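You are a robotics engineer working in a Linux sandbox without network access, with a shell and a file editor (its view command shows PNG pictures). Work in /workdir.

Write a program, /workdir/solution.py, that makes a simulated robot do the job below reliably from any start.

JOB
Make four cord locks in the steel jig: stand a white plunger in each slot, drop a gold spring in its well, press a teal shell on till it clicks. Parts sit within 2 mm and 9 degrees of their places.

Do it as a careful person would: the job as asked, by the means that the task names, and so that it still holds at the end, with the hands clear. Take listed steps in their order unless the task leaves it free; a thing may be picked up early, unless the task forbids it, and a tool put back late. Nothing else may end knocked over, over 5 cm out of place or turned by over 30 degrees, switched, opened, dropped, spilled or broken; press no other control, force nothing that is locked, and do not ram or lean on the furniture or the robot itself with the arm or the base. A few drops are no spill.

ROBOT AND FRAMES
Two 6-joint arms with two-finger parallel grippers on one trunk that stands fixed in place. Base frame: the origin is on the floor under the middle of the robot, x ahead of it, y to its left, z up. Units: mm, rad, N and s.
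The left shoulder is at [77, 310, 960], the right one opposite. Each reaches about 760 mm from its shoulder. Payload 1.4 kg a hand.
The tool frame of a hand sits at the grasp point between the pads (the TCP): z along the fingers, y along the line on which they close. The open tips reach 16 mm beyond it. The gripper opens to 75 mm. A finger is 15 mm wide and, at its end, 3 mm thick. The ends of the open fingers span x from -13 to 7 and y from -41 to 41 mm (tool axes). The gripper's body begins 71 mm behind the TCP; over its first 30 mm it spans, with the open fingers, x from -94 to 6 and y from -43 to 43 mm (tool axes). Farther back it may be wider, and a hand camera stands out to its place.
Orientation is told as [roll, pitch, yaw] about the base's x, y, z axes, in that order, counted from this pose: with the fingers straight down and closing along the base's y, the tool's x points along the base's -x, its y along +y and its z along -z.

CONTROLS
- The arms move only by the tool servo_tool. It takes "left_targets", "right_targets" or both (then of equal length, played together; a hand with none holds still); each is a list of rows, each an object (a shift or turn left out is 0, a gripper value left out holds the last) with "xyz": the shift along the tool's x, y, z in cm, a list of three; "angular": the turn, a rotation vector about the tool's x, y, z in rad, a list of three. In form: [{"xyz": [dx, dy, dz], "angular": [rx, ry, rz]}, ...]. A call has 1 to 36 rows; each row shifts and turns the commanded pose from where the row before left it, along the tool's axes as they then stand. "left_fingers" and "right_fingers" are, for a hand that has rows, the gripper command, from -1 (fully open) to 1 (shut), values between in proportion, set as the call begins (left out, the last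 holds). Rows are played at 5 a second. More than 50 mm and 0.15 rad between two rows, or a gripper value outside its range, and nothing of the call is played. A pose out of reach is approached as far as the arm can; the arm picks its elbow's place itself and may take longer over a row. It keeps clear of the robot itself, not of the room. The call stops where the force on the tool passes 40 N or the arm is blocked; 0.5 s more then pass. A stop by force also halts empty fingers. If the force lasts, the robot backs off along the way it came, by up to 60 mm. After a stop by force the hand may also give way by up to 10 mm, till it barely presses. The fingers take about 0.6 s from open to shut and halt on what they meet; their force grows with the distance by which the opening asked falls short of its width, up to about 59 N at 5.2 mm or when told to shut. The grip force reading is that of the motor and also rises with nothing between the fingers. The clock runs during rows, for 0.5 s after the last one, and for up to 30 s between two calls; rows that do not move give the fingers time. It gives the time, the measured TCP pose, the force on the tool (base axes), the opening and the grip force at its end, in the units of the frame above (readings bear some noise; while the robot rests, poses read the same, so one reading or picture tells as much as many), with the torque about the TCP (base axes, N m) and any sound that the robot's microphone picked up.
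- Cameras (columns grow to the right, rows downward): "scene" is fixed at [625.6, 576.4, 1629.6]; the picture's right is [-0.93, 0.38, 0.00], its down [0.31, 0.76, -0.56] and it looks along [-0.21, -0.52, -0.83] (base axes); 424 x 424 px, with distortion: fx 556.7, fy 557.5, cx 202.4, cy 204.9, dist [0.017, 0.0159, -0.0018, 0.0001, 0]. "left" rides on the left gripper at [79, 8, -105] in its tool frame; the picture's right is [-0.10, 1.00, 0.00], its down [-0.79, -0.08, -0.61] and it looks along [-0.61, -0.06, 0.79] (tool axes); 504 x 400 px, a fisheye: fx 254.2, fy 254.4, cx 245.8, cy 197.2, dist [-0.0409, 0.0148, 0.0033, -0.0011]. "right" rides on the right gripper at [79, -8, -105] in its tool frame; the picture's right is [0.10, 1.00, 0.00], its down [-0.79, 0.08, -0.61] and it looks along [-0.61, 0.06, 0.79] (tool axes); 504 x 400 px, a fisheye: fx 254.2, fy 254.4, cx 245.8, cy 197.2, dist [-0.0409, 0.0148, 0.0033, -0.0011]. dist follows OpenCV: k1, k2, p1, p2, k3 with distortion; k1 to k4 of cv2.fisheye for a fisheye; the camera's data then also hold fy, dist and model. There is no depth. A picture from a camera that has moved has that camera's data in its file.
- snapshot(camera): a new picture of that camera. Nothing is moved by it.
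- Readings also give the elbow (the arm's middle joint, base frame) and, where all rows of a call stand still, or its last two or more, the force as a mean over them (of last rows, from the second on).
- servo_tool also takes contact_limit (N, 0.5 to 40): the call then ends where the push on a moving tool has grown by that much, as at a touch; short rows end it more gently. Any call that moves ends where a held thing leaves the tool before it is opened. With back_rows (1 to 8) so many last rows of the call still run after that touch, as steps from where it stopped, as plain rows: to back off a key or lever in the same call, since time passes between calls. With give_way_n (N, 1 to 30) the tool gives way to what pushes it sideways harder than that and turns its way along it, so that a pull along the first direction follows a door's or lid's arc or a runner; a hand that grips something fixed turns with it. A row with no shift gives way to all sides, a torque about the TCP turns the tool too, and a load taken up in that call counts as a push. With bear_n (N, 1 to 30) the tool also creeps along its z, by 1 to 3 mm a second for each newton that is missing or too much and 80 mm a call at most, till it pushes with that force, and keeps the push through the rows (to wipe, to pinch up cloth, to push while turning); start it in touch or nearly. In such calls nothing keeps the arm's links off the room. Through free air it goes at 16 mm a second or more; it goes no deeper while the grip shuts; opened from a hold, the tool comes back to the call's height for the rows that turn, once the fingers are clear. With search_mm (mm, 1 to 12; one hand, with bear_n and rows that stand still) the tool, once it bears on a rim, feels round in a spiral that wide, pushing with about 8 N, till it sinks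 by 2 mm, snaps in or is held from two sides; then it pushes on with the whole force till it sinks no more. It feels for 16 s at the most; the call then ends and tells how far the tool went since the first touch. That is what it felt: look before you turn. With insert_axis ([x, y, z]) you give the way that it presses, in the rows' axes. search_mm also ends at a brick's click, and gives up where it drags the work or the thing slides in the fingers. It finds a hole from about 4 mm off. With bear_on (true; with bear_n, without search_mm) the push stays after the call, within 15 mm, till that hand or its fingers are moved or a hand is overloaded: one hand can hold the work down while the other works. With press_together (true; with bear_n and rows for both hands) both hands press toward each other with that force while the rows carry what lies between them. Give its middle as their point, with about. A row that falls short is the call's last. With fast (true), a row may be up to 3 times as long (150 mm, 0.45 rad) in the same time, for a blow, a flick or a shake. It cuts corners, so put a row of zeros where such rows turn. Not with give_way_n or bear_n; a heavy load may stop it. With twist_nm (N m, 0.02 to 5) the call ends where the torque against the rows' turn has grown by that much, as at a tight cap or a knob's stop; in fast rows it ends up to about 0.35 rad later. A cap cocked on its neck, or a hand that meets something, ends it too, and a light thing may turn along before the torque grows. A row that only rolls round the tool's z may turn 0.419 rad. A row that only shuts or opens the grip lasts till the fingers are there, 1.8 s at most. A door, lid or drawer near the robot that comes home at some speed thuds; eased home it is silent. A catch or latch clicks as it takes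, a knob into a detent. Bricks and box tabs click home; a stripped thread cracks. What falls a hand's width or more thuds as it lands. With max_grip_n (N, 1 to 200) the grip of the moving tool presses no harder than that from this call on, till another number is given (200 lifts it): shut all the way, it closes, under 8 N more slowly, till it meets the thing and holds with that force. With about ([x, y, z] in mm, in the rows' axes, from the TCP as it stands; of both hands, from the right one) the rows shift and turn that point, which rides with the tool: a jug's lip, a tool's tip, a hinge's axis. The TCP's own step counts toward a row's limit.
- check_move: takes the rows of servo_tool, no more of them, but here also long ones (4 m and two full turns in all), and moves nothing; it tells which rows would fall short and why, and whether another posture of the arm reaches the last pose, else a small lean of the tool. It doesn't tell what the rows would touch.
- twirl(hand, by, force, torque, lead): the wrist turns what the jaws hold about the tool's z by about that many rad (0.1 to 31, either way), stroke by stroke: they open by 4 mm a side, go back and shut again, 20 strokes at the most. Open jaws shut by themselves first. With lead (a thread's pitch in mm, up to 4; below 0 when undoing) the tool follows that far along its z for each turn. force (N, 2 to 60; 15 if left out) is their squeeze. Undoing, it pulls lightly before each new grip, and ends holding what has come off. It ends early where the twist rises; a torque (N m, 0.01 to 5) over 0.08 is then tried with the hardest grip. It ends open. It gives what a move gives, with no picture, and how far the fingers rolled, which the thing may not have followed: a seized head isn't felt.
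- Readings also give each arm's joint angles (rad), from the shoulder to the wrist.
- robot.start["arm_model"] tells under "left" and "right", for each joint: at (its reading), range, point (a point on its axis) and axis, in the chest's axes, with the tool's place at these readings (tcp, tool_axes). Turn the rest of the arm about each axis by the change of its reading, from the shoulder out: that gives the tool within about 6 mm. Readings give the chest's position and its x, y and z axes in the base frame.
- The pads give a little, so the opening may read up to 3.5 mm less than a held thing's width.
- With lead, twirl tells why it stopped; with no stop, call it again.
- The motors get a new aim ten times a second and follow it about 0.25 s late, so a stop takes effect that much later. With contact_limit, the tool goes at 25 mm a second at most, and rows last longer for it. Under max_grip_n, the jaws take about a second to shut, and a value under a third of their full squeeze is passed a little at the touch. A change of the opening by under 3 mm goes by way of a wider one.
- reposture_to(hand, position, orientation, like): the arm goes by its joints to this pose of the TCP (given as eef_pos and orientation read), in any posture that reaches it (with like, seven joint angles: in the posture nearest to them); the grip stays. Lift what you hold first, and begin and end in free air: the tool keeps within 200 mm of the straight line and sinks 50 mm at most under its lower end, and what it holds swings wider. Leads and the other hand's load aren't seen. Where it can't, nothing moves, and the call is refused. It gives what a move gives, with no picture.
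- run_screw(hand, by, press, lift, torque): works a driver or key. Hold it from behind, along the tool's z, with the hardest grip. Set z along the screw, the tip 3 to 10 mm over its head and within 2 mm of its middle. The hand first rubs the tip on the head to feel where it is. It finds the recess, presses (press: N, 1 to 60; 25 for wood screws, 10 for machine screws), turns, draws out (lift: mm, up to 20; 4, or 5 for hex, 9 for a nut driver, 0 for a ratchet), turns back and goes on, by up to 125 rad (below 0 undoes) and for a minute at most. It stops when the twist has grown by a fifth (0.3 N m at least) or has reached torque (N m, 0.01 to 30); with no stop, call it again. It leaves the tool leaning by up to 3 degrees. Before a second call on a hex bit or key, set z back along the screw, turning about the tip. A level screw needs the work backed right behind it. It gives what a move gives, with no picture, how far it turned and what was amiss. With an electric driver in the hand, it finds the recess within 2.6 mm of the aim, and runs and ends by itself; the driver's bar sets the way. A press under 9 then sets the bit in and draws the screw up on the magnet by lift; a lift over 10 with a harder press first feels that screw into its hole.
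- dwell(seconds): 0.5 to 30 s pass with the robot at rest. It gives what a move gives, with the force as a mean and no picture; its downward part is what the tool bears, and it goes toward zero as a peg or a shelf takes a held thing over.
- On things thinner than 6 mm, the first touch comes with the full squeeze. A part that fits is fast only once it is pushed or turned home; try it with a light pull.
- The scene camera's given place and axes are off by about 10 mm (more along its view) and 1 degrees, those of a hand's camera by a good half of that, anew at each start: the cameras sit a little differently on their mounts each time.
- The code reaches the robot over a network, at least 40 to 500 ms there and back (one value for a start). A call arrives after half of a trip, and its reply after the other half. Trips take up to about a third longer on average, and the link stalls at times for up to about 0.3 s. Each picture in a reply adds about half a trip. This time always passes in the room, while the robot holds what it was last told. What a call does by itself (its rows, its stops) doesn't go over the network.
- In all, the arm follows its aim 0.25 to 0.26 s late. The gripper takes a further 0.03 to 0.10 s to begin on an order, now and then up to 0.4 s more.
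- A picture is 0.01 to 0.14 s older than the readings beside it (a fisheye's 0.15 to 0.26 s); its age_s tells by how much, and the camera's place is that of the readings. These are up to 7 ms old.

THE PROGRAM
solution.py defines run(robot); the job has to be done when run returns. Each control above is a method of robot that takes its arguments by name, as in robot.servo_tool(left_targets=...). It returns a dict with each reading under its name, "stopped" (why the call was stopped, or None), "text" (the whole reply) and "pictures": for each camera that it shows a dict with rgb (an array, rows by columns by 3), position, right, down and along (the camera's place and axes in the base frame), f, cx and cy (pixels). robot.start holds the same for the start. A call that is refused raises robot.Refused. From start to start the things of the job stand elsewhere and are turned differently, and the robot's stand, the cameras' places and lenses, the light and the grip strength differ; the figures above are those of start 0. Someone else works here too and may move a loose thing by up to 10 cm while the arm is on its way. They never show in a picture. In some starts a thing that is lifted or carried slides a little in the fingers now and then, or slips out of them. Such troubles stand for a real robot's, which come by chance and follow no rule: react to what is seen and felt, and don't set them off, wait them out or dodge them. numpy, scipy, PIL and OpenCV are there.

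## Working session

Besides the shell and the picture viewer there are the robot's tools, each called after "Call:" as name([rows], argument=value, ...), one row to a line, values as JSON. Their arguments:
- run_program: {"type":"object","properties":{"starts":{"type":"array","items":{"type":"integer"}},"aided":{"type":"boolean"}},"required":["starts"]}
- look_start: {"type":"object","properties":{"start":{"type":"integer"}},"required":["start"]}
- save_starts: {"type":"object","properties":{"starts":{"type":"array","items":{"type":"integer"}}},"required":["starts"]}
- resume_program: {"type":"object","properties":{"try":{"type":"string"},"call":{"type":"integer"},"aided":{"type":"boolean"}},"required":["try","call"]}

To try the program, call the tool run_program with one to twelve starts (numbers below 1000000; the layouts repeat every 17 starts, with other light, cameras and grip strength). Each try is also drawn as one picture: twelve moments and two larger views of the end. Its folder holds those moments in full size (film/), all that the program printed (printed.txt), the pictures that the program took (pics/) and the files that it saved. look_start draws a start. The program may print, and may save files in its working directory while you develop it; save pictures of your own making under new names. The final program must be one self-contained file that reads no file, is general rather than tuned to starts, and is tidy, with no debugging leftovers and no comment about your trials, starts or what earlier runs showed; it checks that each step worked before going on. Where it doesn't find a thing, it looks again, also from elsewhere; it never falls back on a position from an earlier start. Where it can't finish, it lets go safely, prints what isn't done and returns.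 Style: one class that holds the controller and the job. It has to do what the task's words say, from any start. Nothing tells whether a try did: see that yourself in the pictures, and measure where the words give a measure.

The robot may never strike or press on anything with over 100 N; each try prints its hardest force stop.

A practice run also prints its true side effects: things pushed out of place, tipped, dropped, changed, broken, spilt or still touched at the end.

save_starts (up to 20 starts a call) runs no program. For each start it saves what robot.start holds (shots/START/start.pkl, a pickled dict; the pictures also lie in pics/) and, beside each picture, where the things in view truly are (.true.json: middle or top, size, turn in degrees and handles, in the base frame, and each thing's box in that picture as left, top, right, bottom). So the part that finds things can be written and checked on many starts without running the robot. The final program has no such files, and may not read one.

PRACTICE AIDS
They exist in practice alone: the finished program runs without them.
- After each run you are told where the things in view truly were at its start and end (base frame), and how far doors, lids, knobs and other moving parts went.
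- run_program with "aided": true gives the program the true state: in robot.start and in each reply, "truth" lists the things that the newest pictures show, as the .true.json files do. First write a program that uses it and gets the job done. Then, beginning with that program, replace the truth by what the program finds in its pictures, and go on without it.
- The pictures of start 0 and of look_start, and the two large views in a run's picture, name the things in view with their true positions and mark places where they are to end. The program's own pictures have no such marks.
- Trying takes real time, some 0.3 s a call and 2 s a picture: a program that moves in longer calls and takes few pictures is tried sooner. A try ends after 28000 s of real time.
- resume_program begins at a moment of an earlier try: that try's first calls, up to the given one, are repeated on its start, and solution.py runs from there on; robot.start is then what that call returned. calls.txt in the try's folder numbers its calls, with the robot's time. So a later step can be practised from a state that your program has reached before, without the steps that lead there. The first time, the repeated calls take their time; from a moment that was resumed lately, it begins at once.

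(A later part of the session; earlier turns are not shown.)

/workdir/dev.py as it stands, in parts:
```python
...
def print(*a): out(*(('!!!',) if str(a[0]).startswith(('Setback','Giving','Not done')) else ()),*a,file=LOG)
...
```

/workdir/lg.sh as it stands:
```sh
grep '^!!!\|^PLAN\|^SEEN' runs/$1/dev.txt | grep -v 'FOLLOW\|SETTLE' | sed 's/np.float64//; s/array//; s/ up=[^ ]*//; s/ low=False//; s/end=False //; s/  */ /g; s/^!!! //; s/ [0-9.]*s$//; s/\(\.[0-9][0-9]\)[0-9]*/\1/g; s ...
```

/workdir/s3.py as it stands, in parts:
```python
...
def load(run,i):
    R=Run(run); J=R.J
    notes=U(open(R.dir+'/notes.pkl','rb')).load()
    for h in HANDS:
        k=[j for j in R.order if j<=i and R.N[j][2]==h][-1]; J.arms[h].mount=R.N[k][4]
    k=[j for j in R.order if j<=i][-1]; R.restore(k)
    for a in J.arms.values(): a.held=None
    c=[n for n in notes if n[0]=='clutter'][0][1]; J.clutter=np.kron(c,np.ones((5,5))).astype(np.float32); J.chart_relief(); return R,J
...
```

```bash
cd /workdir; cat src/e_z_loose.py
```

```text
    # ---------------------------------------------------------------- the table

    def solids(self):
        """The fixtures and the parts that stand in them, each as a frame and two corners of a box."""
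        return [(self.fixture_pose(name), corners) for name, size in FIXTURES.items()
                for corners in [(BOX - UP) * size[:3]] + [corners for _, corners in self.standing(name)]]

    def cast(self, eye, rays):
        """How far rays go, and what they meet: 0 the table, 1 the side of a known thing, 2 its top."""
        depth, face = (self.state[TABLE_STATE] - eye[..., 2]) / np.minimum(rays[..., 2], -0.01), 0
        for (centre, axes), corners in self.solids():
            low, high = ((corner - (eye - centre) @ axes) / (rays @ axes + 1e-9) for corner in corners)
            enter, leave = np.minimum(low, high).max(-1), np.maximum(low, high).min(-1)
            meets = (enter > 0) & (enter < np.minimum(leave, depth))
            depth, face = np.where(meets, enter, depth), np.where(meets, 1 + (enter == high[..., 2]), face)
        return depth, face

    def level(self, points):
        """Height of the table or the known thing under these points."""
        return 2000 - self.cast(points * [1, 1, 0] + 2000 * UP, -UP)[0]

    def gaps(self, points):
        """How far points lie beside each fixture."""
        poses = [self.fixture_pose(name) for name in FIXTURES]
        return np.array([np.linalg.norm(np.maximum(np.abs((points - centre) @ axes)[..., :2] - np.divide(size[:2], 2), 0), axis=-1)
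                         for (centre, axes), size in zip(poses, FIXTURES.values())])

    def nearest_fixture(self, point):
        return list(FIXTURES)[np.argmin(self.gaps(point))]

    def balance(self, view, camera):
        """A picture's depths, the faces that it shows, its colours with the fixtures grey, and the table's colour."""
        rays = self.rays(view, camera, np.moveaxis(np.indices(view.free.shape)[::-1], 0, -1))
        depth, faces = self.cast(camera[0], rays)
        image, fixture, near = cv2.GaussianBlur(view.image, (0, 0), 0.7), faces > 0, (view.free > 0) & (rays[..., 2] < -0.3)
        if (fixture & near).sum() > 300:
            grey = np.median(image[fixture & near], 0) + 1
            image = np.float32(image * grey.mean() / grey)
        around = near & ~fixture & (cv2.dilate(np.uint8(fixture), np.ones((41, 41))) > 0)
        return depth, faces, image, np.median(image[around if around.sum() > 1000 else near], 0)

    def chart_clutter(self):
        """Map how high other things may stand: up to where the pictures show bare table behind them."""
        ground = np.moveaxis(np.mgrid[2:CHART:5, 2 - CHART:CHART:5, 0:1][..., 0], 0, -1) + self.state[TABLE_STATE] * UP
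        points = ground + np.arange(0, CLUTTER, 10.0)[:, None, None, None] * UP
        gaps = self.gaps(ground).min(0)
        bare, count = 0.02 * (gaps < 45), 0.02
        for view in self.overviews:
            camera = self.camera_at(view.hand, view.posture, self.state)
            depth, faces, image, table = self.balance(view, camera)
            tint, usual = (colour - colour.mean(-1, keepdims=True) for colour in (image, table))
            wood = (unit(tint) @ unit(usual) > 0.94) & (tint @ usual / (image.mean(-1) + 20) > 0.4 * usual @ usual / (table.mean() + 20))
            shown = view.free * ~ndimage.binary_dilation(faces, iterations=3) * np.minimum(1, 250 / depth) ** 3
            values = sample(np.float32(np.dstack([wood * shown, shown])), self.project(view, camera, points))
            bare, count = bare + values[..., 0], count + values[..., 1]
        heights = ndimage.grey_opening(10 * np.cumprod(bare / count < 0.4, 0).sum(0) * (gaps > 9), 2)
        self.clutter = cv2.dilate(np.kron(heights, np.ones((5, 5))).astype(np.float32), np.ones((7, 7)))

    def chart_relief(self):
        """Map the heights of the table, the fixtures and the parts in them, one cell a millimetre."""
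        self.relief = np.full_like(self.clutter, self.state[TABLE_STATE])
        for (centre, axes), corners in self.solids():
            cells = (centre + np.array(list(product(*corners.T))) @ axes.T)[:, 1::-1] + [CHART, 0]
            cv2.fillConvexPoly(self.relief, cv2.convexHull(np.int32(np.round(8 * cells))), centre[2] + corners[1, 2], shift=3)

    @staticmethod
    def charted(chart, points):
        cells = np.clip(np.round(points[..., :2] + [0, CHART]).astype(int), 0, np.subtract(chart.shape, 1))
        return chart[cells[..., 0], cells[..., 1]]

    def overlap(self, pose, opening):
        """How far the gripper has to rise to clear the table, the fixtures and the parts in them."""
        points = pose[0] + gripper_shape(opening) @ pose[1].T
        return max(0.0, 0.4 + (self.charted(self.relief, points) - points[:, 2]).max())

    def free_spots(self):
        """Points among the fixtures where the table is bare."""
        ground = np.mgrid[:CHART:10, -CHART:CHART:10, 0:1].reshape(3, -1).T + self.state[TABLE_STATE] * UP
        gaps = self.gaps(ground).min(0)
        near = ground[gaps < 30, :2]
        among = Delaunay(near).find_simplex(ground[:, :2]) >= 0
        return ground[among & (gaps > 28) & (gaps < 110) & (self.charted(cv2.dilate(self.clutter, np.ones((51, 51))), ground) == 0)]

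    # ---------------------------------------------------------------- finding loose parts

    def evidence(self, view, name, place):
        """Layers of a picture: how like the part a pixel is, whether it counts, its depth, tone and edge direction."""
        anchor = self.nearest_fixture(place)
        camera = compose(self.fixture_pose(anchor), self.camera_on(view, anchor, view.state))
        depth, faces, image, table = self.balance(view, camera)
        tones, (red, green, blue), counts = np.log(image + 20), np.moveaxis(image, -1, 0), view.free.copy()

        def usual(layer, size):
            low, span = layer.min(), np.ptp(layer) + 1e-6
            return low + cv2.medianBlur(np.uint8((layer - low) / span * 255 + 0.5), size) * span / 255

        if name == "shell":
            like = (np.minimum(green, 1.2 * blue) - red) / (green + 25) / 0.2 - 0.4
        elif name == "spring":
            yellow = image @ unit(np.cross([1, 1, 1], table)) / (green + 60) * (red > 0.9 * green)
            like = (yellow - np.maximum(usual(yellow, 21), -0.005)) / 0.04 - 0.15
        else:
            seams = cv2.morphologyEx(np.uint8(faces), cv2.MORPH_GRADIENT, np.ones((5, 5))) > 0
            white, counts = tones.min(-1), counts * ~seams
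            nearest = (ndimage.distance_transform_edt((faces != face) | (counts == 0), None, False, True) for face in range(3))
            lighter = white - np.choose(faces, [usual(white[tuple(index)], 61) for index in nearest])
            like = np.minimum(lighter / 0.25 - 0.2, (0.6 - np.ptp(tones, axis=-1)) / 0.2)
        for fixture in ("jig", name):
            for kind, corners in self.standing(fixture):
                if kind == name:
                    self.fill_hull(counts, view, relative(camera, self.fixture_pose(fixture)), list(product(*corners.T)))
        layers = np.dstack([np.clip(like, 0, 1), counts, depth, tones.mean(-1), edge_field(view.image, 0.8)])
        return SimpleNamespace(view=view, camera=camera, layers=np.float32(layers))

    def read_layers(self, sight, layers, points):
        """The layers at points in the room, with no count for points that a fixture hides, and their pixels."""
        pixels = self.project(sight.view, sight.camera, points)
        values = sample(layers, pixels)
        values[..., 1] *= np.clip((values[..., 2] - np.linalg.norm(points - sight.camera[0], axis=-1) + 4) / 3, 0, 1)
        return values, pixels @ [1, 1j]

    def resemblance(self, sights, name, trials):
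        """How well the pictures show a part for each of these trials."""
        ring, tangents, rounding, flat, marks = part_shape(name)
        axes, scores, weights = Rotation.from_euler("ZXY", trials[:, 3:]).as_matrix(), 0.0, 0.0
        for sight in sights:
            toward = unit(sight.camera[0] - trials[:, :3])
            if name == "spring":  # being round, it always faces the camera
                axes[..., 0] = unit(np.cross(toward, axes[..., 2]))
                axes[..., 1] = np.cross(axes[..., 2], axes[..., 0])
            eye = np.einsum("ni,nij->nj", toward, axes)
            normals = np.cross(eye[:, None] * np.copysign(1, eye[:, None, 1:2]), tangents)
            lengths, normals = np.linalg.norm(normals, axis=-1) + 0.1, unit(normals)
            rim = ring + flat * np.tanh(6 * normals) + rounding * normals
            local = np.hstack([0.5 * rim, rim - 1.2 * normals, rim, rim + 1.6 * normals,
                               np.tile(marks[:, 1:].reshape(-1, 3), (len(trials), 1, 1))])
            values, pixels = self.read_layers(sight, sight.layers, trials[:, None, :3] + local @ axes.transpose(0, 2, 1))
            core, inner, edge, outer, spots = np.split(values, len(ring) * np.arange(1, 5), 1)
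            across = np.exp(2j * np.angle(np.subtract(*np.split(pixels, len(ring) * np.arange(1, 5), 1)[1::2])))
            straight = edge[..., 4] * across.real + edge[..., 5] * across.imag
            weight = lengths / lengths.sum(1, keepdims=True) * np.minimum(inner[..., 1], edge[..., 1])
            score = 0.4 * core[..., 0] + 0.6 * inner[..., 0] - 0.7 * outer[..., 0] * outer[..., 1] + EDGE_TRUST[name] * straight
            spots = spots.reshape(len(trials), len(marks), 5, 6)
            around = np.minimum(np.sort(spots[:, :, 1:, 3])[..., 2], np.median(core[..., 3], 1)[:, None] + 0.12)  # no glints
            darker = np.tanh((around - spots[:, :, 0, 3]) / 0.35)
            facing = np.clip((eye @ marks[:, 0].T - 0.2) / 0.4, 0, 1) * spots[:, :, 0, 1]
            scores = scores + (weight * (score + 0.25 * (facing * (darker - 0.4)).sum(1, keepdims=True))).sum(1)
            weights = weights + 0.3 + 0.7 * weight.sum(1)
        return scores / weights

    def refine(self, sights, name, trials, free, rounds=7, keep=8):
        """Improve the best of these trials by ever smaller random steps; its score, and the trial."""
        random = np.random.default_rng(0)
        for size in 0.72 ** np.arange(rounds + 1):
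            scores = self.resemblance(sights, name, trials) - 0.12 * np.sin(2 * trials[:, 4]) ** 2
            best = trials[np.argsort(-scores)[:keep]]
            steps = random.normal(0, size * np.array(free), (30 * keep, 6)) * (random.random((30 * keep, 6)) < 0.7)
            trials = np.vstack([best, np.resize(best, steps.shape) + steps])
        return scores.max(), best[0]

    def candidates(self, sights, name, middle, radius):
        """Points about a place, clear of the clutter, where the pictures agree on something like the part."""
        steps = np.arange(-radius, radius + 1, 2.0)
        ground = np.stack(np.broadcast_arrays(middle[0] + steps, middle[1] + steps[:, None], 0.0), -1)
        points = ground + (self.level(ground) + np.array([2.0, 6.0, 11.0, 16.0])[:, None, None])[..., None] * UP
        total, count = 0.0, 0.5
        for sight in sights:
            like, counts, depth = np.moveaxis(sight.layers[..., :3], -1, 0)
            if name == "plunger":
                like = (like + np.linalg.norm(sight.layers[..., 4:], axis=-1)) / 2
            blob = cv2.GaussianBlur(like * counts, (0, 0), PARTS[name][0] / 6 + 1)
            values = self.read_layers(sight, np.dstack([blob, counts, depth]), points)[0]
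            total, count = total + np.sqrt(values[..., 0]) * values[..., 1], count + values[..., 1]
        score, points, found = (total / count * (self.charted(self.clutter, ground) == 0)).ravel(), points.reshape(-1, 3), []
        while len(found) < 14 and score.max() > 0.2:
            found.append(points[np.argmax(score)])
            score[np.linalg.norm((points - found[-1])[:, :2], axis=1) < 4 + PARTS[name][0] / 3] = 0
        return found

    def locate(self, sights, name, seeds):
        """The score and the trial of the likeliest loose part about these points."""
        def possible(fit):
            centre, axes = trial_pose(fit[1])
            return centre[2] - extent(name, axes[2]) > self.state[TABLE_STATE] - 6 and not self.charted(self.clutter, centre)

        random, fits = np.random.default_rng(0), []
        for seed in seeds:
            trials = np.c_[random.normal(seed, 1 + PARTS[name][0] / 12, (1500, 3)), random.uniform(-np.pi, np.pi, (1500, 3))]
            standing, cocked, lying = np.split(trials, 3)
            standing[:, 4:], cocked[:, 4], lying[:, 4] = 0.0, 0.0, np.pi / 2
            lying[:, 2] = self.level(lying[:, :3]) + PARTS[name][1] / 2
            fits += [self.refine(sights, name, some, [2, 2, 2, 0.2, 0.05, 0.25], 2, 5) for some in (standing, cocked, lying)]
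        fits = [self.refine(sights, name, trial + flip[None], [1.5, 1.5, 1.5, 0.15, 0.15, 0.25])
                for _, trial in sorted(filter(possible, fits), key=lambda fit: -fit[0])[:4] for flip in FLIPS]
        return max(filter(possible, fits), key=lambda fit: fit[0], default=(0.0, None))

    def settle(self, name, trial):
        """Correct a trial by what is known of how a part comes to rest."""
        trial = trial.copy()
        if name == "spring":
            axis = trial_pose(trial)[1][:, 2]
            trial[3:] = heading_of(np.copysign(1, axis[2]) * axis), 0.0, np.arctan2(np.hypot(*axis[:2]), abs(axis[2]))
        square = np.round(trial[4:] / (np.pi / 2))
        rested = np.r_[trial[:4], square * np.pi / 2]
        if square[0] % 2:
            rested[5] = trial[5]
        rested[2] = self.level(trial[:3]) + extent(name, trial_pose(rested)[1][2])
        return rested if np.all(np.abs(rested - trial)[[2, 4, 5]] < [7.5 if square[0] % 2 == 0 else 5.0, 0.45, 0.45]) else trial

    def homes(self, name, slots):
        """The empty pockets and slots for a part, each with the trial of a part that stands there."""
        places = [("jig", slot, SEATED[name]) for slot in slots]
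        places += [(name, pocket, -PARTS[name][3]) for pocket in range(4) if pocket not in self.stock[name]]
        return [(fixture, index, self.standing_trial(name, fixture, index, foot)) for fixture, index, foot in places]

    def standing_trial(self, name, fixture, index, foot):
        return np.r_[self.seat(fixture, index, foot + PARTS[name][2] / 2), self.yaw(fixture), 0.0, 0.0]
```

```bash
cd /workdir; cat dev.py; cat x11.py; cat x7.py; for s in 103; do echo == $s; sh lg.sh 023_start$s | tail -40; done
```

```text
import pickle, time, traceback, copy
np.set_printoptions(suppress=True, linewidth=220, precision=2)
NM={'plunger':'white plunger','spring':'gold spring','shell':'teal shell'}
LOG=open('dev.txt','w',buffering=1); out=print
def print(*a): out(*(('!!!',) if str(a[0]).startswith(('Setback','Giving','Not done')) else ()),*a,file=LOG)
class Rec:
    def __init__(s, robot):
        s.r = robot; s.start = robot.start; s.Refused = robot.Refused; s.log = [('start', {}, robot.start)]; s.truth = robot.start.get('truth'); s.fix = {}
        s.things = {}; s.note(robot.start)
    def note(s, r):
        if r.get('truth'):
            s.truth = r['truth']
            for t in s.truth:
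                if t['name'] not in NM.values() and t['name'] != 'cord lock shell':
                    o = s.fix.get(t['name'])
                    if o and np.linalg.norm(np.subtract(o['centre'], t['centre'])) > 4: print('!!! MOVED', t['name'], o['centre'], o['yaw'], t['centre'], t['yaw'])
                    s.fix[t['name']] = t
    def __getattr__(s, name):
        def f(**k):
            r = getattr(s.r, name)(**k); q = dict(r); q['pictures'] = {c: {a: b for a, b in p.items() if a != 'rgb'} for c, p in (r.get('pictures') or {}).items()}
            s.log.append((name, k, q)); s.note(r)
            if name != 'snapshot':
                h = k.get('hand') or ('left' if 'left_targets' in k else 'right')
                print('   ', len(s.log) - 1, h[0], 't', r['time_s'], r[h + '_eef_pos'], 'F', r[h + '_contact_force'], 'op', r[h + '_opening'], r[h + '_grip_force'], r['stopped'] or '', r.get('heard') or '')
            return r
        return f
    def near(s, p, d=15):
        return [(t['name'][-6:], t['centre'], t['yaw'], t['tilt']) for t in s.truth or [] if t['name'] in NM.values() and np.linalg.norm(np.array(t['centre'])[:2] - p[:2]) < d]
class Dev(CordLockJob):
    def make_view(s, *a):
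        v = CordLockJob.make_view(s, *a); v.n = len(s.robot.log) - 1; return v
    def world(s, fx, pose):
        F = s.robot.fix.get('steel jig' if fx == 'jig' else fx + ' holder')
        if not F: return None
        y = np.radians(F['yaw']); y += np.pi * np.round((s.yaw(fx) - y) / np.pi)
        return compose((np.r_[F['centre'][:2], 740 + FIXTURES[fx][2]], turn(y * UP)), relative(pose, s.fixture_pose(fx)))
    def measure(s, v, target=None):
        t0 = time.process_time(); CordLockJob.measure(s, v, target); hand = v.hand; a = s.arms[hand]; tool = s.true_pose(hand, v.read); msg = ''
        if a.held and target in s.found:
            nm = a.held.name; c = compose(compose(tool, a.held.pose), (np.array([0, 0, PARTS[nm][2] / 2]), np.eye(3))); w = s.world(target, c)
            T = [t for t in s.robot.truth or [] if t['name'] == NM[nm]]
            msg = f'foot {relative(compose(tool, a.held.pose), s.fixture_pose(target))[0]}'
            if w and T:
                t = min(T, key=lambda t: np.linalg.norm(w[0] - t['centre'])); e = w[0] - t['centre']; hd = unit((tool[1] @ [-1, 0, 0]) * [1, 1, 0])
                msg += f" ERR {nm} {np.array([e @ hd, e @ np.cross(UP, hd), e[2]])} true {t['centre']} {t['yaw']} {t['tilt']}"
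        elif target == 'jig': msg = str(s.robot.near(tool[0], 20))
        print('  look', v.n, hand[0], target, ' '.join(f"{n[:3]}{'' if n in v.matched else '!'}:" + ','.join(f'{a:.2f}/{b:.1f}' for a, b in m) for n, m in v.seen.items()), f'{time.process_time()-t0:.1f}s', msg)
        s.notes.append(('look', v.n, hand, s.state.copy(), a.mount, a.command, s.spread.copy(), copy.deepcopy((s.stages, s.stock, a.held, s.found))))
        return v
    def plan(s, parts, slots):
        t0 = time.process_time(); part, g, slot, goal = p = CordLockJob.plan(s, parts, slots)
        print('PLAN', part.name, part.pocket, f'{g.hand} end={g.endwise} tilt={g.tilt} up={g.upright:.2f} op={g.opening} low={g.low} cost={g.cost:.2f}', 'slot', slot, goal if slot is not None else (goal[0], np.arctan2(-goal[1][1, 0], -goal[1][0, 0]).round(2)), f'{time.process_time()-t0:.1f}s'); return p
    def truth_near(s, name, p, d=40):
        T = {tuple(t['centre']): (t['centre'], t['yaw'], t['tilt']) for _, _, r in s.robot.log[-9:] for t in r.get('truth') or [] if t['name'] == NM[name]}
        return sorted([t for t in T.values() if np.linalg.norm(np.subtract(t[0], p)[:2]) < d], key=lambda t: np.linalg.norm(np.subtract(t[0], p)))[:2]
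    def show(s, name, t):
        if t is None: return 'None'
        fx = s.nearest_fixture(t[:3]); w = s.world(fx, trial_pose(t)) or trial_pose(t)
        return f"{w[0].round(1)} ang {np.degrees((t[3:] + np.pi) % (2 * np.pi) - np.pi).round()} tilt {np.degrees(np.arccos(np.clip(w[1][2, 2], -1, 1))):.0f} TRUE {s.truth_near(name, w[0])}"
    def inspect(s, name, slots, place, radius):
        n = len(s.robot.log); t0 = time.process_time(); sc, t = CordLockJob.inspect(s, name, slots, place, radius)
        ids = [i for i in range(n, len(s.robot.log)) if s.robot.log[i][0] == 'snapshot']; s.notes.append(('inspect', name, slots, place, radius, ids, sc, t))
        print('!!! INSPECT', name, place.round(), radius, ids, f'score {sc:.2f}', s.show(name, t), f'{time.process_time()-t0:.0f}s'); return sc, t
    def settle(s, name, t):
        t = CordLockJob.settle(s, name, t); print('!!! SETTLE', s.show(name, t)); return t
    def adopt(s, *a):
        ok = CordLockJob.adopt(s, *a)
        if ok: print('!!! ADOPTED', s.stages, s.stock)
        return ok
    def tamp(s, *a):
        ok = CordLockJob.tamp(s, *a); print('!!! TAMP', ok); return ok
    def refine(s, sights, name, trials, free, *a):
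        sc, t = CordLockJob.refine(s, sights, name, trials, free, *a)
        if free[0] == 0.8:
            other = [CordLockJob.refine(s, sights, name, s.standing_trial(name, 'jig', k, SEATED[name])[None], free)[0] for k in range(4) if s.stages[k] == list(PARTS).index(name) and np.linalg.norm(s.seat('jig', k)[:2] - t[:2]) > 20][:1]
            print('SEEN', name, sights[0].view.n, f'{sc:.2f}', np.round(other, 2), s.show(name, t))
        elif free[0] == 3.0: print('!!! FOLLOW', sights[0].view.n, sights[0].view.matched, f'{sc:.2f}', (t - trials[0])[:2], s.show(name, t))
        return sc, t
    def chart_clutter(s):
        CordLockJob.chart_clutter(s); s.notes.append(('clutter', s.clutter[::5, ::5].copy(), s.state.copy()))
def run(robot):
    r = Rec(robot); J = Dev(r); J.notes = []
    try: go(J, r)
    except Exception: print(traceback.format_exc())
    finally:
        print('END stages', J.stages, 'calls', len(r.log)); out('END stages', J.stages, 'calls', len(r.log))
        pickle.dump(r.log, open('log.pkl', 'wb')); pickle.dump(J.notes, open('notes.pkl', 'wb'))
def go(J,r):
    rng=np.random.default_rng(int(abs(r.start['left_eef_pos'][0])*10)); fit=J.fit_part; play=J.play; complete=J.complete
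    todo={n:[str(rng.choice(['holder','table','jig','table']))] for n in PARTS}; todo['shell'].append('near'); count={n:int(rng.integers(0,3)) for n in PARTS}
    def play2(*a,**k):
        if len(r.log)>1500: raise KeyError('cap')
        return play(*a,**k)
    def complete2(*a):
        try: complete(*a)
        except Exception: print('!!!',traceback.format_exc()); raise
    def fit_part(h,slot,ang):
        held=J.arms[h].held; name=held.name; done=sum(st>list(PARTS).index(name) for st in J.stages)
        if not todo[name] or done<count[name]: return fit(h,slot,ang)
        what=todo[name].pop(); count[name]=done+1
        if what=='holder': J.shift(h,rng.uniform(0,35)*UP,step=15)
        else:
            A=tool_axes(J.yaw('jig')+ang,held.tilt); P=lambda d=rng.uniform(3,30) if what!='near' else rng.uniform(0,6): J.seat('jig',slot,ENTRY[name]+d)-A@held.pose[0]
            if what=='table':
                Q=0.5*(P()+J.true_pose(h)[0])+np.r_[rng.uniform(-30,30,2),0]; Q[2]=rng.uniform(825,860); J.travel(h,(Q,A)); J.go(h,(Q,A))
            else:
                J.travel(h,(P(),A)); J.look(h,'jig'); J.go(h,(P()+15*UP,A)); J.look(h,'jig'); J.approach(h,lambda:(P(),A),lambda:J.look(h,'jig'))
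        J.stray=J.foot(h); J.arms[h].held=None; print('!!! DROP',what,name,J.stray,len(r.log))
        J.shift(h,np.r_[rng.normal(0,1,2),8],opening=J.reading[h+'_opening']+14,rest=5)
        raise Setback('dropped')
    J.fit_part=fit_part; J.play=play2; J.complete=complete2; J.run()
def go(J,r): J.run()
== 103
PLAN plunger 0 left tilt=0.17 op=17 cost=0.02 slot 1 3.14
PLAN plunger 1 left tilt=0.17 op=17 cost=0.03 slot 0 3.14
DROP jig plunger [424.08 -20.48 786.25] 88
Setback: dropped.
INSPECT plunger [424. -20. 786.] 100 [93, 97, 101, 105] score 1.07 [416.4 -28.9 765.9] ang [-90. 11. -4.] tilt 11 TRUE [([415, -29, 765], -91, 0)]
ADOPTED [1, 1, 0, 0] {'plunger': [2, 3], 'spring': [0, 1, 2, 3], 'shell': [0, 1, 2, 3]}
PLAN plunger 3 left tilt=0.17 op=17 cost=0.02 slot 2 3.14
PLAN plunger 2 left tilt=0.17 op=17 cost=0.02 slot 3 3.14
PLAN spring 0 left tilt=0.17 op=15 cost=0.00 slot 3 3.92
PLAN spring 1 left tilt=0.17 op=15 cost=0.00 slot 2 3.92
PLAN spring 2 right tilt=0.17 op=15 cost=0.00 slot 0 5.49
DROP table spring [397.94 14.63 834.11] 302
Setback: dropped.
INSPECT spring [398. 15. 834.] 100 [305, 309, 313, 317] score 0.40 [390.3 12.1 742.5] ang [ -7. -2. -29.] tilt 29 TRUE [([387, 17, 742], 32, 90)]
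Setback: no way is found to bring a spring to the jig.
INSPECT spring [397. 20. 743.] 100 [321, 325, 329, 333] score 0.40 [387.5 16.7 743.3] ang [ -59. 0. -102.] tilt 102 TRUE [([387, 17, 742], 32, 90)]
Setback: no way is found to bring a spring to the jig.
INSPECT spring [394. 24. 743.] 100 [337, 341, 345, 349] score 0.53 [387.4 16.6 742.7] ang [121. -2. 98.] tilt 98 TRUE [([387, 17, 742], 32, 90)]
Setback: no way is found to bring a spring to the jig.
INSPECT spring [394. 24. 743.] 100 [353, 357, 361, 365] score 0.39 [386.3 18.4 742.1] ang [133. -4. -41.] tilt 41 TRUE [([387, 17, 742], 32, 90)]
Setback: no way is found to bring a spring to the jig.
PLAN spring 3 left tilt=0.26 op=15 cost=0.09 slot 0 3.92
PLAN shell 2 right tilt=0.44 op=22 cost=0.17 slot 3 0
PLAN shell 1 right tilt=0.35 op=22 cost=0.09 slot 2 0
DROP near shell [421.25 70.49 779.62] 480
Setback: dropped.
INSPECT shell [421. 70. 780.] 100 [485, 489, 493, 497] score 1.07 [415.4 64.4 774. ] ang [90. -3. -8.] tilt 8 TRUE [([415, 64, 774], -91, 0)]
TAMP True
ADOPTED [2, 1, 3, 3] {'plunger': [], 'spring': [], 'shell': [0, 3]}
PLAN shell 0 right tilt=0.17 op=22 cost=0.02 slot 0 0
DROP table shell [486.64 -83.71 817.09] 539
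Setback: dropped.
INSPECT shell [487. -84. 817.] 100 [541, 545, 549, 553] score 1.42 [503.5 -51.7 746.3] ang [-16. 79. -84.] tilt 89 TRUE [([503, -51, 746], 83, 90)]
INSPECT shell [512. -43. 746.] 20 [557, 561] score 1.69 [503.5 -51.6 746.3] ang [-63. 79. -38.] tilt 81 TRUE [([503, -51, 746], 83, 90)]
PLAN shell None right end=True tilt=0.35 op=46 low=True cost=0.87 slot None (([321.37, -32.65, 757.17]), (-1.09))
INSPECT shell [325. -41. 744.] 100 [602, 606, 610, 614] score 1.82 [313.8 -33.9 746.1] ang [130. 89. 81.] tilt 90 TRUE [([314, -34, 746], 31, 90)]
PLAN shell None right end=True tilt=-0.58 op=46 low=True cost=1.64 slot None (([350.72, 133.51, 757.57]), (0.61))
INSPECT shell [362. 144. 741.] 100 [655, 659, 663, 667] score 1.11 [358.4 135.9 752.7] ang [-59. 1. 10.] tilt 10 TRUE [([359, 135, 752], -58, 0)]
PLAN shell None left tilt=0.17 op=22 cost=0.11 slot 0 3.14
Not done: slot 2 lacks its spring, shell.
```

```bash
cd /workdir; for s in 105 109; do echo == $s; sh lg.sh 023_start$s | head -24; done; ls runs/023_start104 runs/023_start104/film
```

```text
== 105
PLAN plunger 1 left tilt=0.17 op=17 cost=0.03 slot 1 3.14
PLAN plunger 0 left tilt=0.17 op=17 cost=0.03 slot 0 3.14
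DROP table plunger [350.15 67.84 835.19] 79
Setback: dropped.
INSPECT plunger [350. 68. 835.] 100 [82, 86, 90, 94] score 1.07 [343.4 75.1 771.4] ang [-90. -8. 4.] tilt 9 TRUE [([344, 75, 770], 89, 0)]
INSPECT plunger [500. 68. 835.] 100 [99, 103, 107, 111] score 0.84 [465.9 114.8 767.6] ang [-88. 15. 122.] tilt 121 TRUE []
INSPECT plunger [425. 198. 835.] 100 [115, 119, 123, 127] score 0.79 [470.7 107.5 761.7] ang [-89. 3. 172.] tilt 171 TRUE []
INSPECT plunger [275. 198. 835.] 100 [131, 135, 139, 143] score 0.54 [303. 216.6 756.6] ang [ 86. 95. -17.] tilt 95 TRUE []
INSPECT plunger [200. 68. 835.] 100 [148, 152] score 0.91 [144.5 87.3 756. ] ang [ -98. -22. -174.] tilt 157 TRUE []
INSPECT plunger [275. -62. 835.] 100 [157, 161, 165, 169] score 0.51 [365.1 -28.2 754. ] ang [ 90. -3. 177.] tilt 175 TRUE []
INSPECT plunger [425. -62. 835.] 100 [174, 178, 182, 186] score 0.83 [482.1 41.3 754.2] ang [103. -10. 62.] tilt 63 TRUE []
INSPECT plunger [369. 33. 758.] 100 [191, 195, 199, 203] score 0.91 [343.9 75. 771.6] ang [89. 3. -1.] tilt 4 TRUE [([344, 75, 770], 89, 0)]
INSPECT plunger [303. 246. 755.] 100 [207, 211, 215, 219] score 0.53 [262.3 230.7 752.9] ang [ 69. -7. -180.] tilt 173 TRUE []
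INSPECT plunger [307. -73. 755.] 100 [224, 228, 232, 236] score 0.52 [ 357. -159.5 769.4] ang [ 79. 8. 177.] tilt 172 TRUE []
INSPECT plunger [ 388. -142. 755.] 100 [241, 245, 249, 253] score 0.56 [ 408.8 -166.1 767.7] ang [-97. 7. 179.] tilt 173 TRUE []
Setback: a plunger is lost.
PLAN plunger 2 left tilt=0.26 op=17 cost=0.25 slot 0 3.14
PLAN plunger 3 left tilt=0.17 op=17 cost=0.02 slot 2 3.14
PLAN spring 0 right tilt=0.17 op=15 cost=0.00 slot 1 5.49
PLAN spring 1 right tilt=0.17 op=15 cost=0.00 slot 2 5.49
DROP holder spring [305.4 -92.98 773.61] 393
Setback: dropped.
INSPECT spring [305. -93. 774.] 100 [398, 402, 406, 410] score 0.94 [305. -87. 763.1] ang [-133. 0. 179.] tilt 179 TRUE [([306, -87, 760], -137, 0), ([307, -51,
ADOPTED [1, 2, 1, 0] {'plunger': [], 'spring': [2, 3, 1], 'shell': [0, 1, 2, 3]}
== 109
PLAN plunger 3 left tilt=0.17 op=17 cost=0.02 slot 2 3.14
PLAN plunger 1 left tilt=0.17 op=17 cost=0.02 slot 0 3.14
DROP table plunger [359.4 106.89 821.99] 77
Setback: dropped.
INSPECT plunger [359. 107. 822.] 100 [79, 83, 87, 91] score 0.86 [370.6 116.3 771.5] ang [-92. 1. 7.] tilt 7 TRUE [([370, 115, 770], -91, 0)]
INSPECT plunger [509. 107. 822.] 100 [95, 99, 103, 107] score 0.63 [477.6 175.5 757.2] ang [-168. 12. 97.] tilt 97 TRUE []
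INSPECT plunger [434. 237. 822.] 100 [111, 115, 119, 123] score 1.02 [494.2 188.2 771.9] ang [-164. -4. -176.] tilt 174 TRUE []
INSPECT plunger [485. 176. 769.] 20 [127, 131, 135, 139] score 1.01 [500.1 182.2 767.1] ang [ 8. -18. -168.] tilt 158 TRUE []
INSPECT plunger [284. 237. 822.] 100 [143, 147, 151, 155] score 0.57 [332.3 260.5 756.5] ang [-131. 92. -118.] tilt 89 TRUE []
INSPECT plunger [209. 107. 822.] 100 [160, 164, 168] score 1.11 [140.3 87.4 752.4] ang [ -95. -21. -176.] tilt 159 TRUE []
INSPECT plunger [133. 86. 750.] 20 [172] score 0.00 None
INSPECT plunger [284. -23. 822.] 100 [177, 181, 185, 189] score 0.93 [ 255.5 -116.7 750.8] ang [-66. 2. 175.] tilt 175 TRUE []
INSPECT plunger [434. -23. 822.] 100 [194, 198, 202, 206] score 0.62 [365.1 16.5 754.3] ang [ 84. -10. 173.] tilt 168 TRUE []
INSPECT plunger [353. 32. 757.] 100 [211, 215, 219, 223] score 1.03 [371.8 115.4 772.2] ang [-89. 12. -0.] tilt 12 TRUE [([370, 115, 770], -91, 0)]
INSPECT plunger [366. 117. 770.] 20 [227, 231, 235, 239] score 0.91 [372.5 117.4 769.5] ang [ 97. -12. -14.] tilt 19 TRUE [([370, 115, 770], -91, 0)]
INSPECT plunger [322. 216. 755.] 100 [243, 247, 251, 255] score 0.78 [377.1 117.8 764.3] ang [125. 0. 147.] tilt 147 TRUE [([370, 115, 770], -91, 0)]
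INSPECT plunger [263. 53. 755.] 100 [260, 264, 268, 272] score 0.74 [370.4 115.6 770.8] ang [ -90. -6. -175.] tilt 172 TRUE [([370, 115, 770], -91, 0)]
INSPECT plunger [ 340. -181. 755.] 100 [277, 281, 285, 289] score 1.22 [ 256.5 -122.8 751.8] ang [ 96. -7. -134.] tilt 134 TRUE []
INSPECT plunger [ 253. -121. 751.] 20 [294, 298, 302, 306] score 0.84 [ 253.7 -111.8 749.1] ang [115. -16. 171.] tilt 162 TRUE []
Setback: a plunger is lost.
PLAN plunger 0 left tilt=0.26 op=17 cost=0.37 slot 0 3.14
PLAN plunger 2 left tilt=0.17 op=17 cost=0.01 slot 1 3.14
PLAN spring 1 left tilt=0.17 op=15 cost=0.00 slot 2 3.92
PLAN spring 2 left tilt=0.17 op=15 cost=0.00 slot 1 3.92
runs/023_start104:
calls.txt
dev.txt
film
film.png
log.pkl
notes.pkl
pics
printed.txt
solution.py

runs/023_start104/film:
00_0s.png
01_44s.png
02_92s.png
03_129s.png
04_212s.png
05_305s.png
06_472s.png
07_657s.png
08_811s.png
09_951s.png
10_1174s.png
11_1327s.png
```

```bash
cd /workdir; for s in 104 106 115 110; do echo == $s; sh lg.sh 023_start$s | grep -A6 -B1 'DROP near\|stopped' | cut -c1-150; done; cat off.py | head -80
```

```text
== 104
PLAN shell 3 right tilt=0.17 op=22 cost=0.03 slot 3 3.14
DROP near shell [406.26 -77.64 781.06] 680
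Setback: dropped.
INSPECT shell [406. -78. 781.] 100 [684, 688, 692, 696] score 1.18 [411.7 -78.4 774.9] ang [-90. 15. 1.] tilt 16 TRUE [([411, -79, 774], 90, 13)]
TAMP False
PLAN shell None left end=True tilt=0.26 op=39 cost=1.08 slot None (([261.39, 117.95, 767.99]), (-0.99))
INSPECT shell [261. 120. 741.] 100 [763, 767, 771, 775] score 1.28 [271. 122. 754.8] ang [-141. 3. 14.] tilt 15 TRUE [([271, 121, 752], 34, 0)]
PLAN shell None left tilt=0.17 op=22 cost=0.09 slot 1 0
== 106
PLAN shell 2 left tilt=0.26 op=22 cost=0.03 slot 1 3.14
DROP near shell [247.27 227.22 783.25] 493
Setback: dropped.
INSPECT shell [247. 227. 783.] 100 [497, 501, 505, 509] score 1.07 [253. 232.2 772.1] ang [-92. -9. -7.] tilt 11 TRUE [([253, 231, 775], -88, 13)]
TAMP True
ADOPTED [3, 3, 2, 2] {'plunger': [], 'spring': [], 'shell': [0, 1]}
PLAN shell 0 left tilt=0.17 op=22 cost=0.01 slot 2 3.14
DROP holder shell [359.26 -45.25 786.93] 547
== 115
PLAN shell 2 left tilt=0.35 op=22 cost=0.07 slot 0 3.14
DROP near shell [218.34 223.61 786.14] 593
Setback: dropped.
INSPECT shell [218. 224. 786.] 100 [597, 601, 605, 609] score 1.24 [232.8 220.6 774.3] ang [-101. 14. 6.] tilt 15 TRUE [([232, 220, 775], -101, 12)]
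TAMP True
ADOPTED [3, 2, 2, 2] {'plunger': [], 'spring': [], 'shell': [0, 1, 3]}
PLAN shell 3 left tilt=0.35 op=22 cost=0.07 slot 3 0
Setback: a pose is out of the left arm's reach.
== 110
PLAN shell 3 right tilt=0.26 op=22 cost=0.04 slot 0 3.14
DROP near shell [455.87 16.43 783.14] 587
Setback: dropped.
INSPECT shell [456. 16. 783.] 100 [592, 596, 600, 604] score 1.23 [454.8 9.1 781.3] ang [-88. 30. 7.] tilt 31 TRUE [([454, 9, 782], -90, 38)]
PLAN shell None left end=True tilt=0.26 op=46 cost=0.39 slot None (([286.35, -17.58, 771.19]), (0.34))
INSPECT shell [279. -19. 745.] 100 [644, 648, 652, 656] score 1.06 [290.9 -24.8 755.7] ang [-74. 0. -5.] tilt 5 TRUE [([291, -23, 752], -74, 0)]
PLAN shell None left tilt=0.17 op=22 cost=0.09 slot 0 0
PLAN shell 1 right tilt=0.17 op=22 cost=0.03 slot 2 3.14
import pickle, json, glob, copy, sys, numpy as np, cv2, time
from types import SimpleNamespace
import job
from job import *
np.set_printoptions(suppress=True,linewidth=200,precision=2)
def save(name,im): cv2.imwrite(name,np.clip(im,0,255).astype(np.uint8)[...,::-1])
def mk(st): return CordLockJob(SimpleNamespace(start=st))
def grid(ims,cols):
    ims=list(ims); h=max(i.shape[0] for i in ims); w=max(i.shape[1] for i in ims)
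    ims=[np.pad(i,((0,h-i.shape[0]),(0,w-i.shape[1]),(0,0))) for i in ims]
    while len(ims)%cols: ims.append(ims[0]*0)
    return np.vstack([np.hstack(ims[i:i+cols]) for i in range(0,len(ims),cols)])
class U(pickle.Unpickler):
    def find_class(s,m,n): return getattr(job,n) if m.startswith('<') else super().find_class(m,n)
class Run:
    def __init__(s,name):
        s.dir=sorted(glob.glob(f'runs/{name}')+glob.glob(f'runs/{name}_*'))[0]; s.L=pickle.load(open(s.dir+'/log.pkl','rb')); s.N={}; s.order=[]
        for n in U(open(s.dir+'/notes.pkl','rb')).load():
            if n[0]=='look': s.N[n[1]]=n; s.order.append(n[1])
        s.J=mk(s.L[0][2]); s.snaps=[i for i,l in enumerate(s.L) if l[0]=='snapshot']
        s.files=sorted((f for f in glob.glob(s.dir+'/pics/*.png') if int(f.split('/')[-1].split('_')[0])),key=lambda f:int(f.split('/')[-1].split('_')[0]))
        if len(s.files)!=len(s.snaps): print('pics',len(s.files),'snaps',len(s.snaps))
    def pic(s,i,cam):
        p=dict(s.L[i][2]['pictures'][cam])
        if 'rgb' not in p: p['rgb']=cv2.imread(s.files[s.snaps.index(i)])[...,::-1]
        return p
    def restore(s,i):
        J=s.J; n=s.N[i]; J.state=n[3].copy(); J.spread=n[6].copy(); a=J.arms[n[2]]; a.mount=n[4]; a.command=n[5]
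        J.stages,J.stock,a.held,J.found=copy.deepcopy(n[7][:4])
    def view(s,i,before=False):
        J=s.J; n=s.N[i]; J.reading=next(r for _,_,r in s.L[i::-1] if 'left_eef_pos' in r); s.restore(i)
        if before:
            k=s.order.index(i); p=s.N[s.order[k-1]]; J.state=p[3].copy(); J.spread=p[6].copy()
            j=next((j for j in s.order[k-1::-1] if s.N[j][2]==n[2]),None)
            J.arms[n[2]].last_view=SimpleNamespace(read=s.read(j,n[2]),matched=set(J.found)) if j else None
        v=J.make_view(n[2],s.pic(i,n[2])); v.followed=set(); v.state=J.state.copy(); v.cam=J.camera_at(v.hand,v.posture,J.state); v.truth=s.L[i][2].get('truth'); v.tool=J.true_pose(v.hand); v.n=i; return v
    def read(s,i,hand):
        J=s.J; old=J.reading; J.reading=next(r for _,_,r in s.L[i::-1] if 'left_eef_pos' in r); p=J.read_pose(hand); J.reading=old; return p
def crop(v,box=(190,90,320,220),k=5,gamma=0.8):
    im=cv2.resize(v.image[box[1]:box[3],box[0]:box[2]],None,fx=k,fy=k,interpolation=cv2.INTER_CUBIC); im=np.ascontiguousarray(255*(np.clip(im,0,255)/255)**gamma)
    cv2.putText(im,str(getattr(v,'n','')),(3,15),0,0.5,(255,255,0))
    def draw(P,col=(255,0,0),cam=None,r=1):
        for u in (CordLockJob.project(v,cam or v.cam,np.array(P,float).reshape(-1,3))+0.5-box[:2])*k-0.5: cv2.circle(im,(int(round(u[0])),int(round(u[1]))),r,col,-1)
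    return im,draw
def boxpts(L,W,H,step=1.5):
    o=outline(L+4,W+4,step)[0]*[L/(L+4),W/(W+4),1]; c=np.array([(a*L/2,b*W/2,z) for a in (-1,1) for b in (-1,1) for z in np.arange(0,H,step)])
    return np.vstack([o,o+H*UP,c])
def overlay(R,i,box=(100,0,400,260),k=2,v=None):
    J=R.J; v=v or R.view(i); v.cam=J.camera_at(v.hand,v.posture,J.state); im,d=crop(v,box,k)
    for n in J.found:
        cam=J.camera_on(v,n,J.state); e=J.visible_edges(v,n,cam).model
        if len(e[0])<5: continue
        m,ac,st=J.find_edges(v,cam,e,3); d(e[0],cam=cam)
        for u in (m[st>2.5]+0.5-box[:2])*k-0.5: cv2.circle(im,(int(round(u[0])),int(round(u[1]))),1,(0,255,0),-1)
    a=J.arms[v.hand]
    if a.held: p=compose(J.true_pose(v.hand),a.held.pose); d(p[0]+boxpts(*PARTS[a.held.name][:3],2)@p[1].T,(0,0,255))
    return im
```

```bash
cd /workdir; grep -n 'TAMP' -B14 runs/023_start106/dev.txt | cut -c1-260; python3 - <<'P'
import pickle
for s,xy in ((106,(253,231)),(115,(232,220)),(104,(415,-79)),(103,(415,64))):
    L=pickle.load(open(f'runs/023_start{s}/log.pkl','rb')); last=None; print('==',s)
    for i,(n,k,r) in enumerate(L):
        T=[(t['name'][:12],tuple(t['centre']),t['yaw'],t['tilt']) for t in r.get('truth') or [] if abs(t['centre'][0]-xy[0])<12 and abs(t['centre'][1]-xy[1])<12 and t['name']!='steel jig']
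        if len(T)==3 and T!=last: print(i,T); last=T
P
```

```text
544-    514 l t 604.6 [252.1, 226.8, 831.2] F [0.3, -0.3, 0.5] op 1.4 0.0  
545-  look 515 l jig jig:0.94/1.1 plu:0.99/0.6 spr:0.95/0.9 0.1s [('lunger', [250.0, 232.0, 765.0], 92.0, 13), (' shell', [253.0, 231.0, 775.0], -88.0, 13)]
546-    516 l t 606.0 [252.1, 224.4, 819.9] F [-0.3, 0.2, 1.9] op 1.4 0.1  
547-    517 l t 606.8 [252.2, 224.8, 816.2] F [-0.9, 1.0, 0.9] op 1.4 0.1  
548-    518 l t 607.6 [252.1, 224.2, 813.9] F [-0.1, 0.1, 1.2] op 1.4 0.1  
549-    519 l t 608.4 [251.9, 224.4, 812.2] F [-0.2, 1.1, 1.8] op 1.4 0.0  
550-  look 520 l jig jig:0.93/1.4 plu:0.99/0.6 spr:0.98/0.9 0.1s [('lunger', [250.0, 232.0, 765.0], 92.0, 13), (' shell', [253.0, 231.0, 775.0], -88.0, 13)]
551-    521 l t 609.4 [251.8, 224.7, 809.9] F [-0.1, 0.4, 1.4] op 1.4 0.1  
552-    522 l t 610.3 [251.8, 224.0, 807.6] F [0.2, 0.8, 1.7] op 1.4 0.0  
553-    523 l t 611.1 [251.6, 224.5, 806.0] F [0.1, -0.7, 1.5] op 1.4 0.0  
554-    524 l t 611.9 [251.6, 224.0, 804.3] F [-0.3, 0.3, 1.5] op 1.4 0.0  
555-    525 l t 612.7 [251.9, 224.5, 802.6] F [0.6, 0.2, 3.6] op 1.4 0.2  
556-    526 l t 613.5 [251.9, 225.3, 801.0] F [-0.8, 0.1, 6.6] op 1.4 0.1  snap
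557-    527 l t 614.9 [251.8, 225.0, 809.7] F [0.5, 0.1, -1.1] op 1.4 0.0  
558:!!! TAMP True
== 106
485 [('gold spring', (249.0, 232.0, 771.0), 155.0, 0), ('white plunge', (249.0, 232.0, 765.0), 92.0, 0), ('teal shell', (251.0, 233.0, 811.0), -88.0, 1)]
486 [('gold spring', (249.0, 232.0, 771.0), 155.0, 0), ('white plunge', (249.0, 232.0, 765.0), 92.0, 0), ('teal shell', (250.0, 231.0, 805.0), -88.0, 0)]
487 [('gold spring', (249.0, 232.0, 771.0), 155.0, 0), ('white plunge', (249.0, 232.0, 765.0), 92.0, 0), ('teal shell', (249.0, 231.0, 803.0), -88.0, 0)]
488 [('gold spring', (249.0, 232.0, 771.0), 155.0, 0), ('white plunge', (249.0, 232.0, 765.0), 92.0, 0), ('teal shell', (250.0, 231.0, 800.0), -88.0, 0)]
489 [('gold spring', (249.0, 232.0, 771.0), 155.0, 0), ('white plunge', (249.0, 232.0, 765.0), 92.0, 0), ('teal shell', (250.0, 231.0, 799.0), -88.0, 0)]
== 115
582 [('white plunge', (236.0, 220.0, 765.0), -101.0, 0), ('gold spring', (236.0, 220.0, 771.0), -103.0, 0), ('teal shell', (234.0, 220.0, 856.0), -100.0, 1)]
584 [('white plunge', (236.0, 220.0, 765.0), -101.0, 0), ('gold spring', (236.0, 220.0, 771.0), -103.0, 0), ('teal shell', (234.0, 221.0, 815.0), -100.0, 1)]
586 [('white plunge', (236.0, 220.0, 765.0), -101.0, 0), ('gold spring', (236.0, 220.0, 771.0), -103.0, 0), ('teal shell', (236.0, 221.0, 809.0), -100.0, 1)]
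587 [('white plunge', (236.0, 220.0, 765.0), -101.0, 0), ('gold spring', (236.0, 220.0, 771.0), -103.0, 0), ('teal shell', (235.0, 221.0, 806.0), -100.0, 1)]
588 [('white plunge', (236.0, 220.0, 765.0), -101.0, 0), ('gold spring', (236.0, 220.0, 771.0), -103.0, 0), ('teal shell', (236.0, 221.0, 803.0), -100.0, 1)]
589 [('white plunge', (236.0, 220.0, 765.0), -101.0, 0), ('gold spring', (236.0, 220.0, 771.0), -103.0, 0), ('teal shell', (235.0, 221.0, 803.0), -100.0, 1)]
591 [('white plunge', (236.0, 220.0, 765.0), -101.0, 0), ('gold spring', (236.0, 220.0, 771.0), -103.0, 0), ('teal shell', (234.0, 220.0, 800.0), -100.0, 0)]
592 [('white plunge', (236.0, 220.0, 765.0), -101.0, 0), ('gold spring', (236.0, 220.0, 771.0), -103.0, 0), ('teal shell', (235.0, 220.0, 797.0), -100.0, 0)]
593 [('white plunge', (234.0, 220.0, 765.0), -101.0, 12), ('gold spring', (233.0, 220.0, 771.0), -103.0, 14), ('teal shell', (232.0, 220.0, 775.0), -101.0, 12)]
646 [('white plunge', (235.0, 220.0, 764.0), -101.0, 11), ('gold spring', (233.0, 220.0, 771.0), -103.0, 13), ('teal shell', (233.0, 220.0, 773.0), -101.0, 11)]
647 [('white plunge', (235.0, 220.0, 765.0), -101.0, 11), ('gold spring', (233.0, 220.0, 771.0), -103.0, 13), ('teal shell', (233.0, 220.0, 773.0), -101.0, 11)]
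726 [('white plunge', (234.0, 220.0, 765.0), -101.0, 13), ('gold spring', (233.0, 221.0, 771.0), -103.0, 14), ('teal shell', (233.0, 220.0, 773.0), -101.0, 13)]
727 [('white plunge', (234.0, 220.0, 765.0), -101.0, 13), ('gold spring', (233.0, 221.0, 771.0), -103.0, 15), ('teal shell', (232.0, 220.0, 773.0), -101.0, 13)]
730 [('white plunge', (234.0, 220.0, 765.0), -101.0, 13), ('gold spring', (233.0, 221.0, 771.0), -103.0, 14), ('teal shell', (232.0, 220.0, 773.0), -101.0, 13)]
821 [('white plunge', (234.0, 220.0, 765.0), -101.0, 13), ('gold spring', (233.0, 221.0, 771.0), -103.0, 13), ('teal shell', (232.0, 220.0, 773.0), -101.0, 13)]
== 104
== 103
470 [('gold spring', (415.0, 63.0, 771.0), -132.0, 0), ('white plunge', (415.0, 63.0, 765.0), -90.0, 0), ('teal shell', (418.0, 63.0, 852.0), -90.0, 2)]
472 [('gold spring', (415.0, 63.0, 771.0), -132.0, 0), ('white plunge', (415.0, 63.0, 765.0), -90.0, 0), ('teal shell', (413.0, 63.0, 809.0), -90.0, 2)]
474 [('gold spring', (415.0, 63.0, 771.0), -132.0, 0), ('white plunge', (415.0, 63.0, 765.0), -90.0, 0), ('teal shell', (414.0, 64.0, 802.0), -90.0, 2)]
475 [('gold spring', (415.0, 63.0, 771.0), -132.0, 0), ('white plunge', (415.0, 63.0, 765.0), -90.0, 0), ('teal shell', (415.0, 65.0, 799.0), -90.0, 2)]
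476 [('gold spring', (415.0, 63.0, 771.0), -132.0, 0), ('white plunge', (415.0, 63.0, 765.0), -90.0, 0), ('teal shell', (414.0, 65.0, 797.0), -90.0, 2)]
478 [('gold spring', (415.0, 63.0, 771.0), -132.0, 0), ('white plunge', (415.0, 63.0, 765.0), -90.0, 0), ('teal shell', (415.0, 65.0, 796.0), -90.0, 2)]
479 [('gold spring', (415.0, 63.0, 771.0), -132.0, 0), ('white plunge', (415.0, 63.0, 765.0), -90.0, 0), ('teal shell', (414.0, 64.0, 793.0), -90.0, 2)]
480 [('gold spring', (415.0, 63.0, 771.0), -126.0, 0), ('white plunge', (415.0, 63.0, 765.0), -90.0, 0), ('teal shell', (415.0, 64.0, 774.0), -91.0, 0)]
```

```bash
cd /workdir; for s in 110 115; do grep -n 'force\|blocked' runs/023_start$s/dev.txt | cut -c1-220; done; cat runs/023_start106/printed.txt | cut -c1-300
```

```text
293:    276 l t 397.9 [388.8, 153.7, 782.5] F [0.8, 0.4, 1.7] op 5.0 53.0 stopped in row 1 (left hand): the force on the tool passed its limit at 40 N (the readings are from after the stop); the commanded pose is now the
92:    84 l t 144.8 [356.9, 221.5, 781.8] F [1.9, -1.1, 5.5] op 5.1 55.9 stopped in row 1 (left hand): the force on the tool passed its limit at 40 N (the readings are from after the stop); the commanded pose is now the 
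END stages [3, 3, 3, 3] calls 721
```

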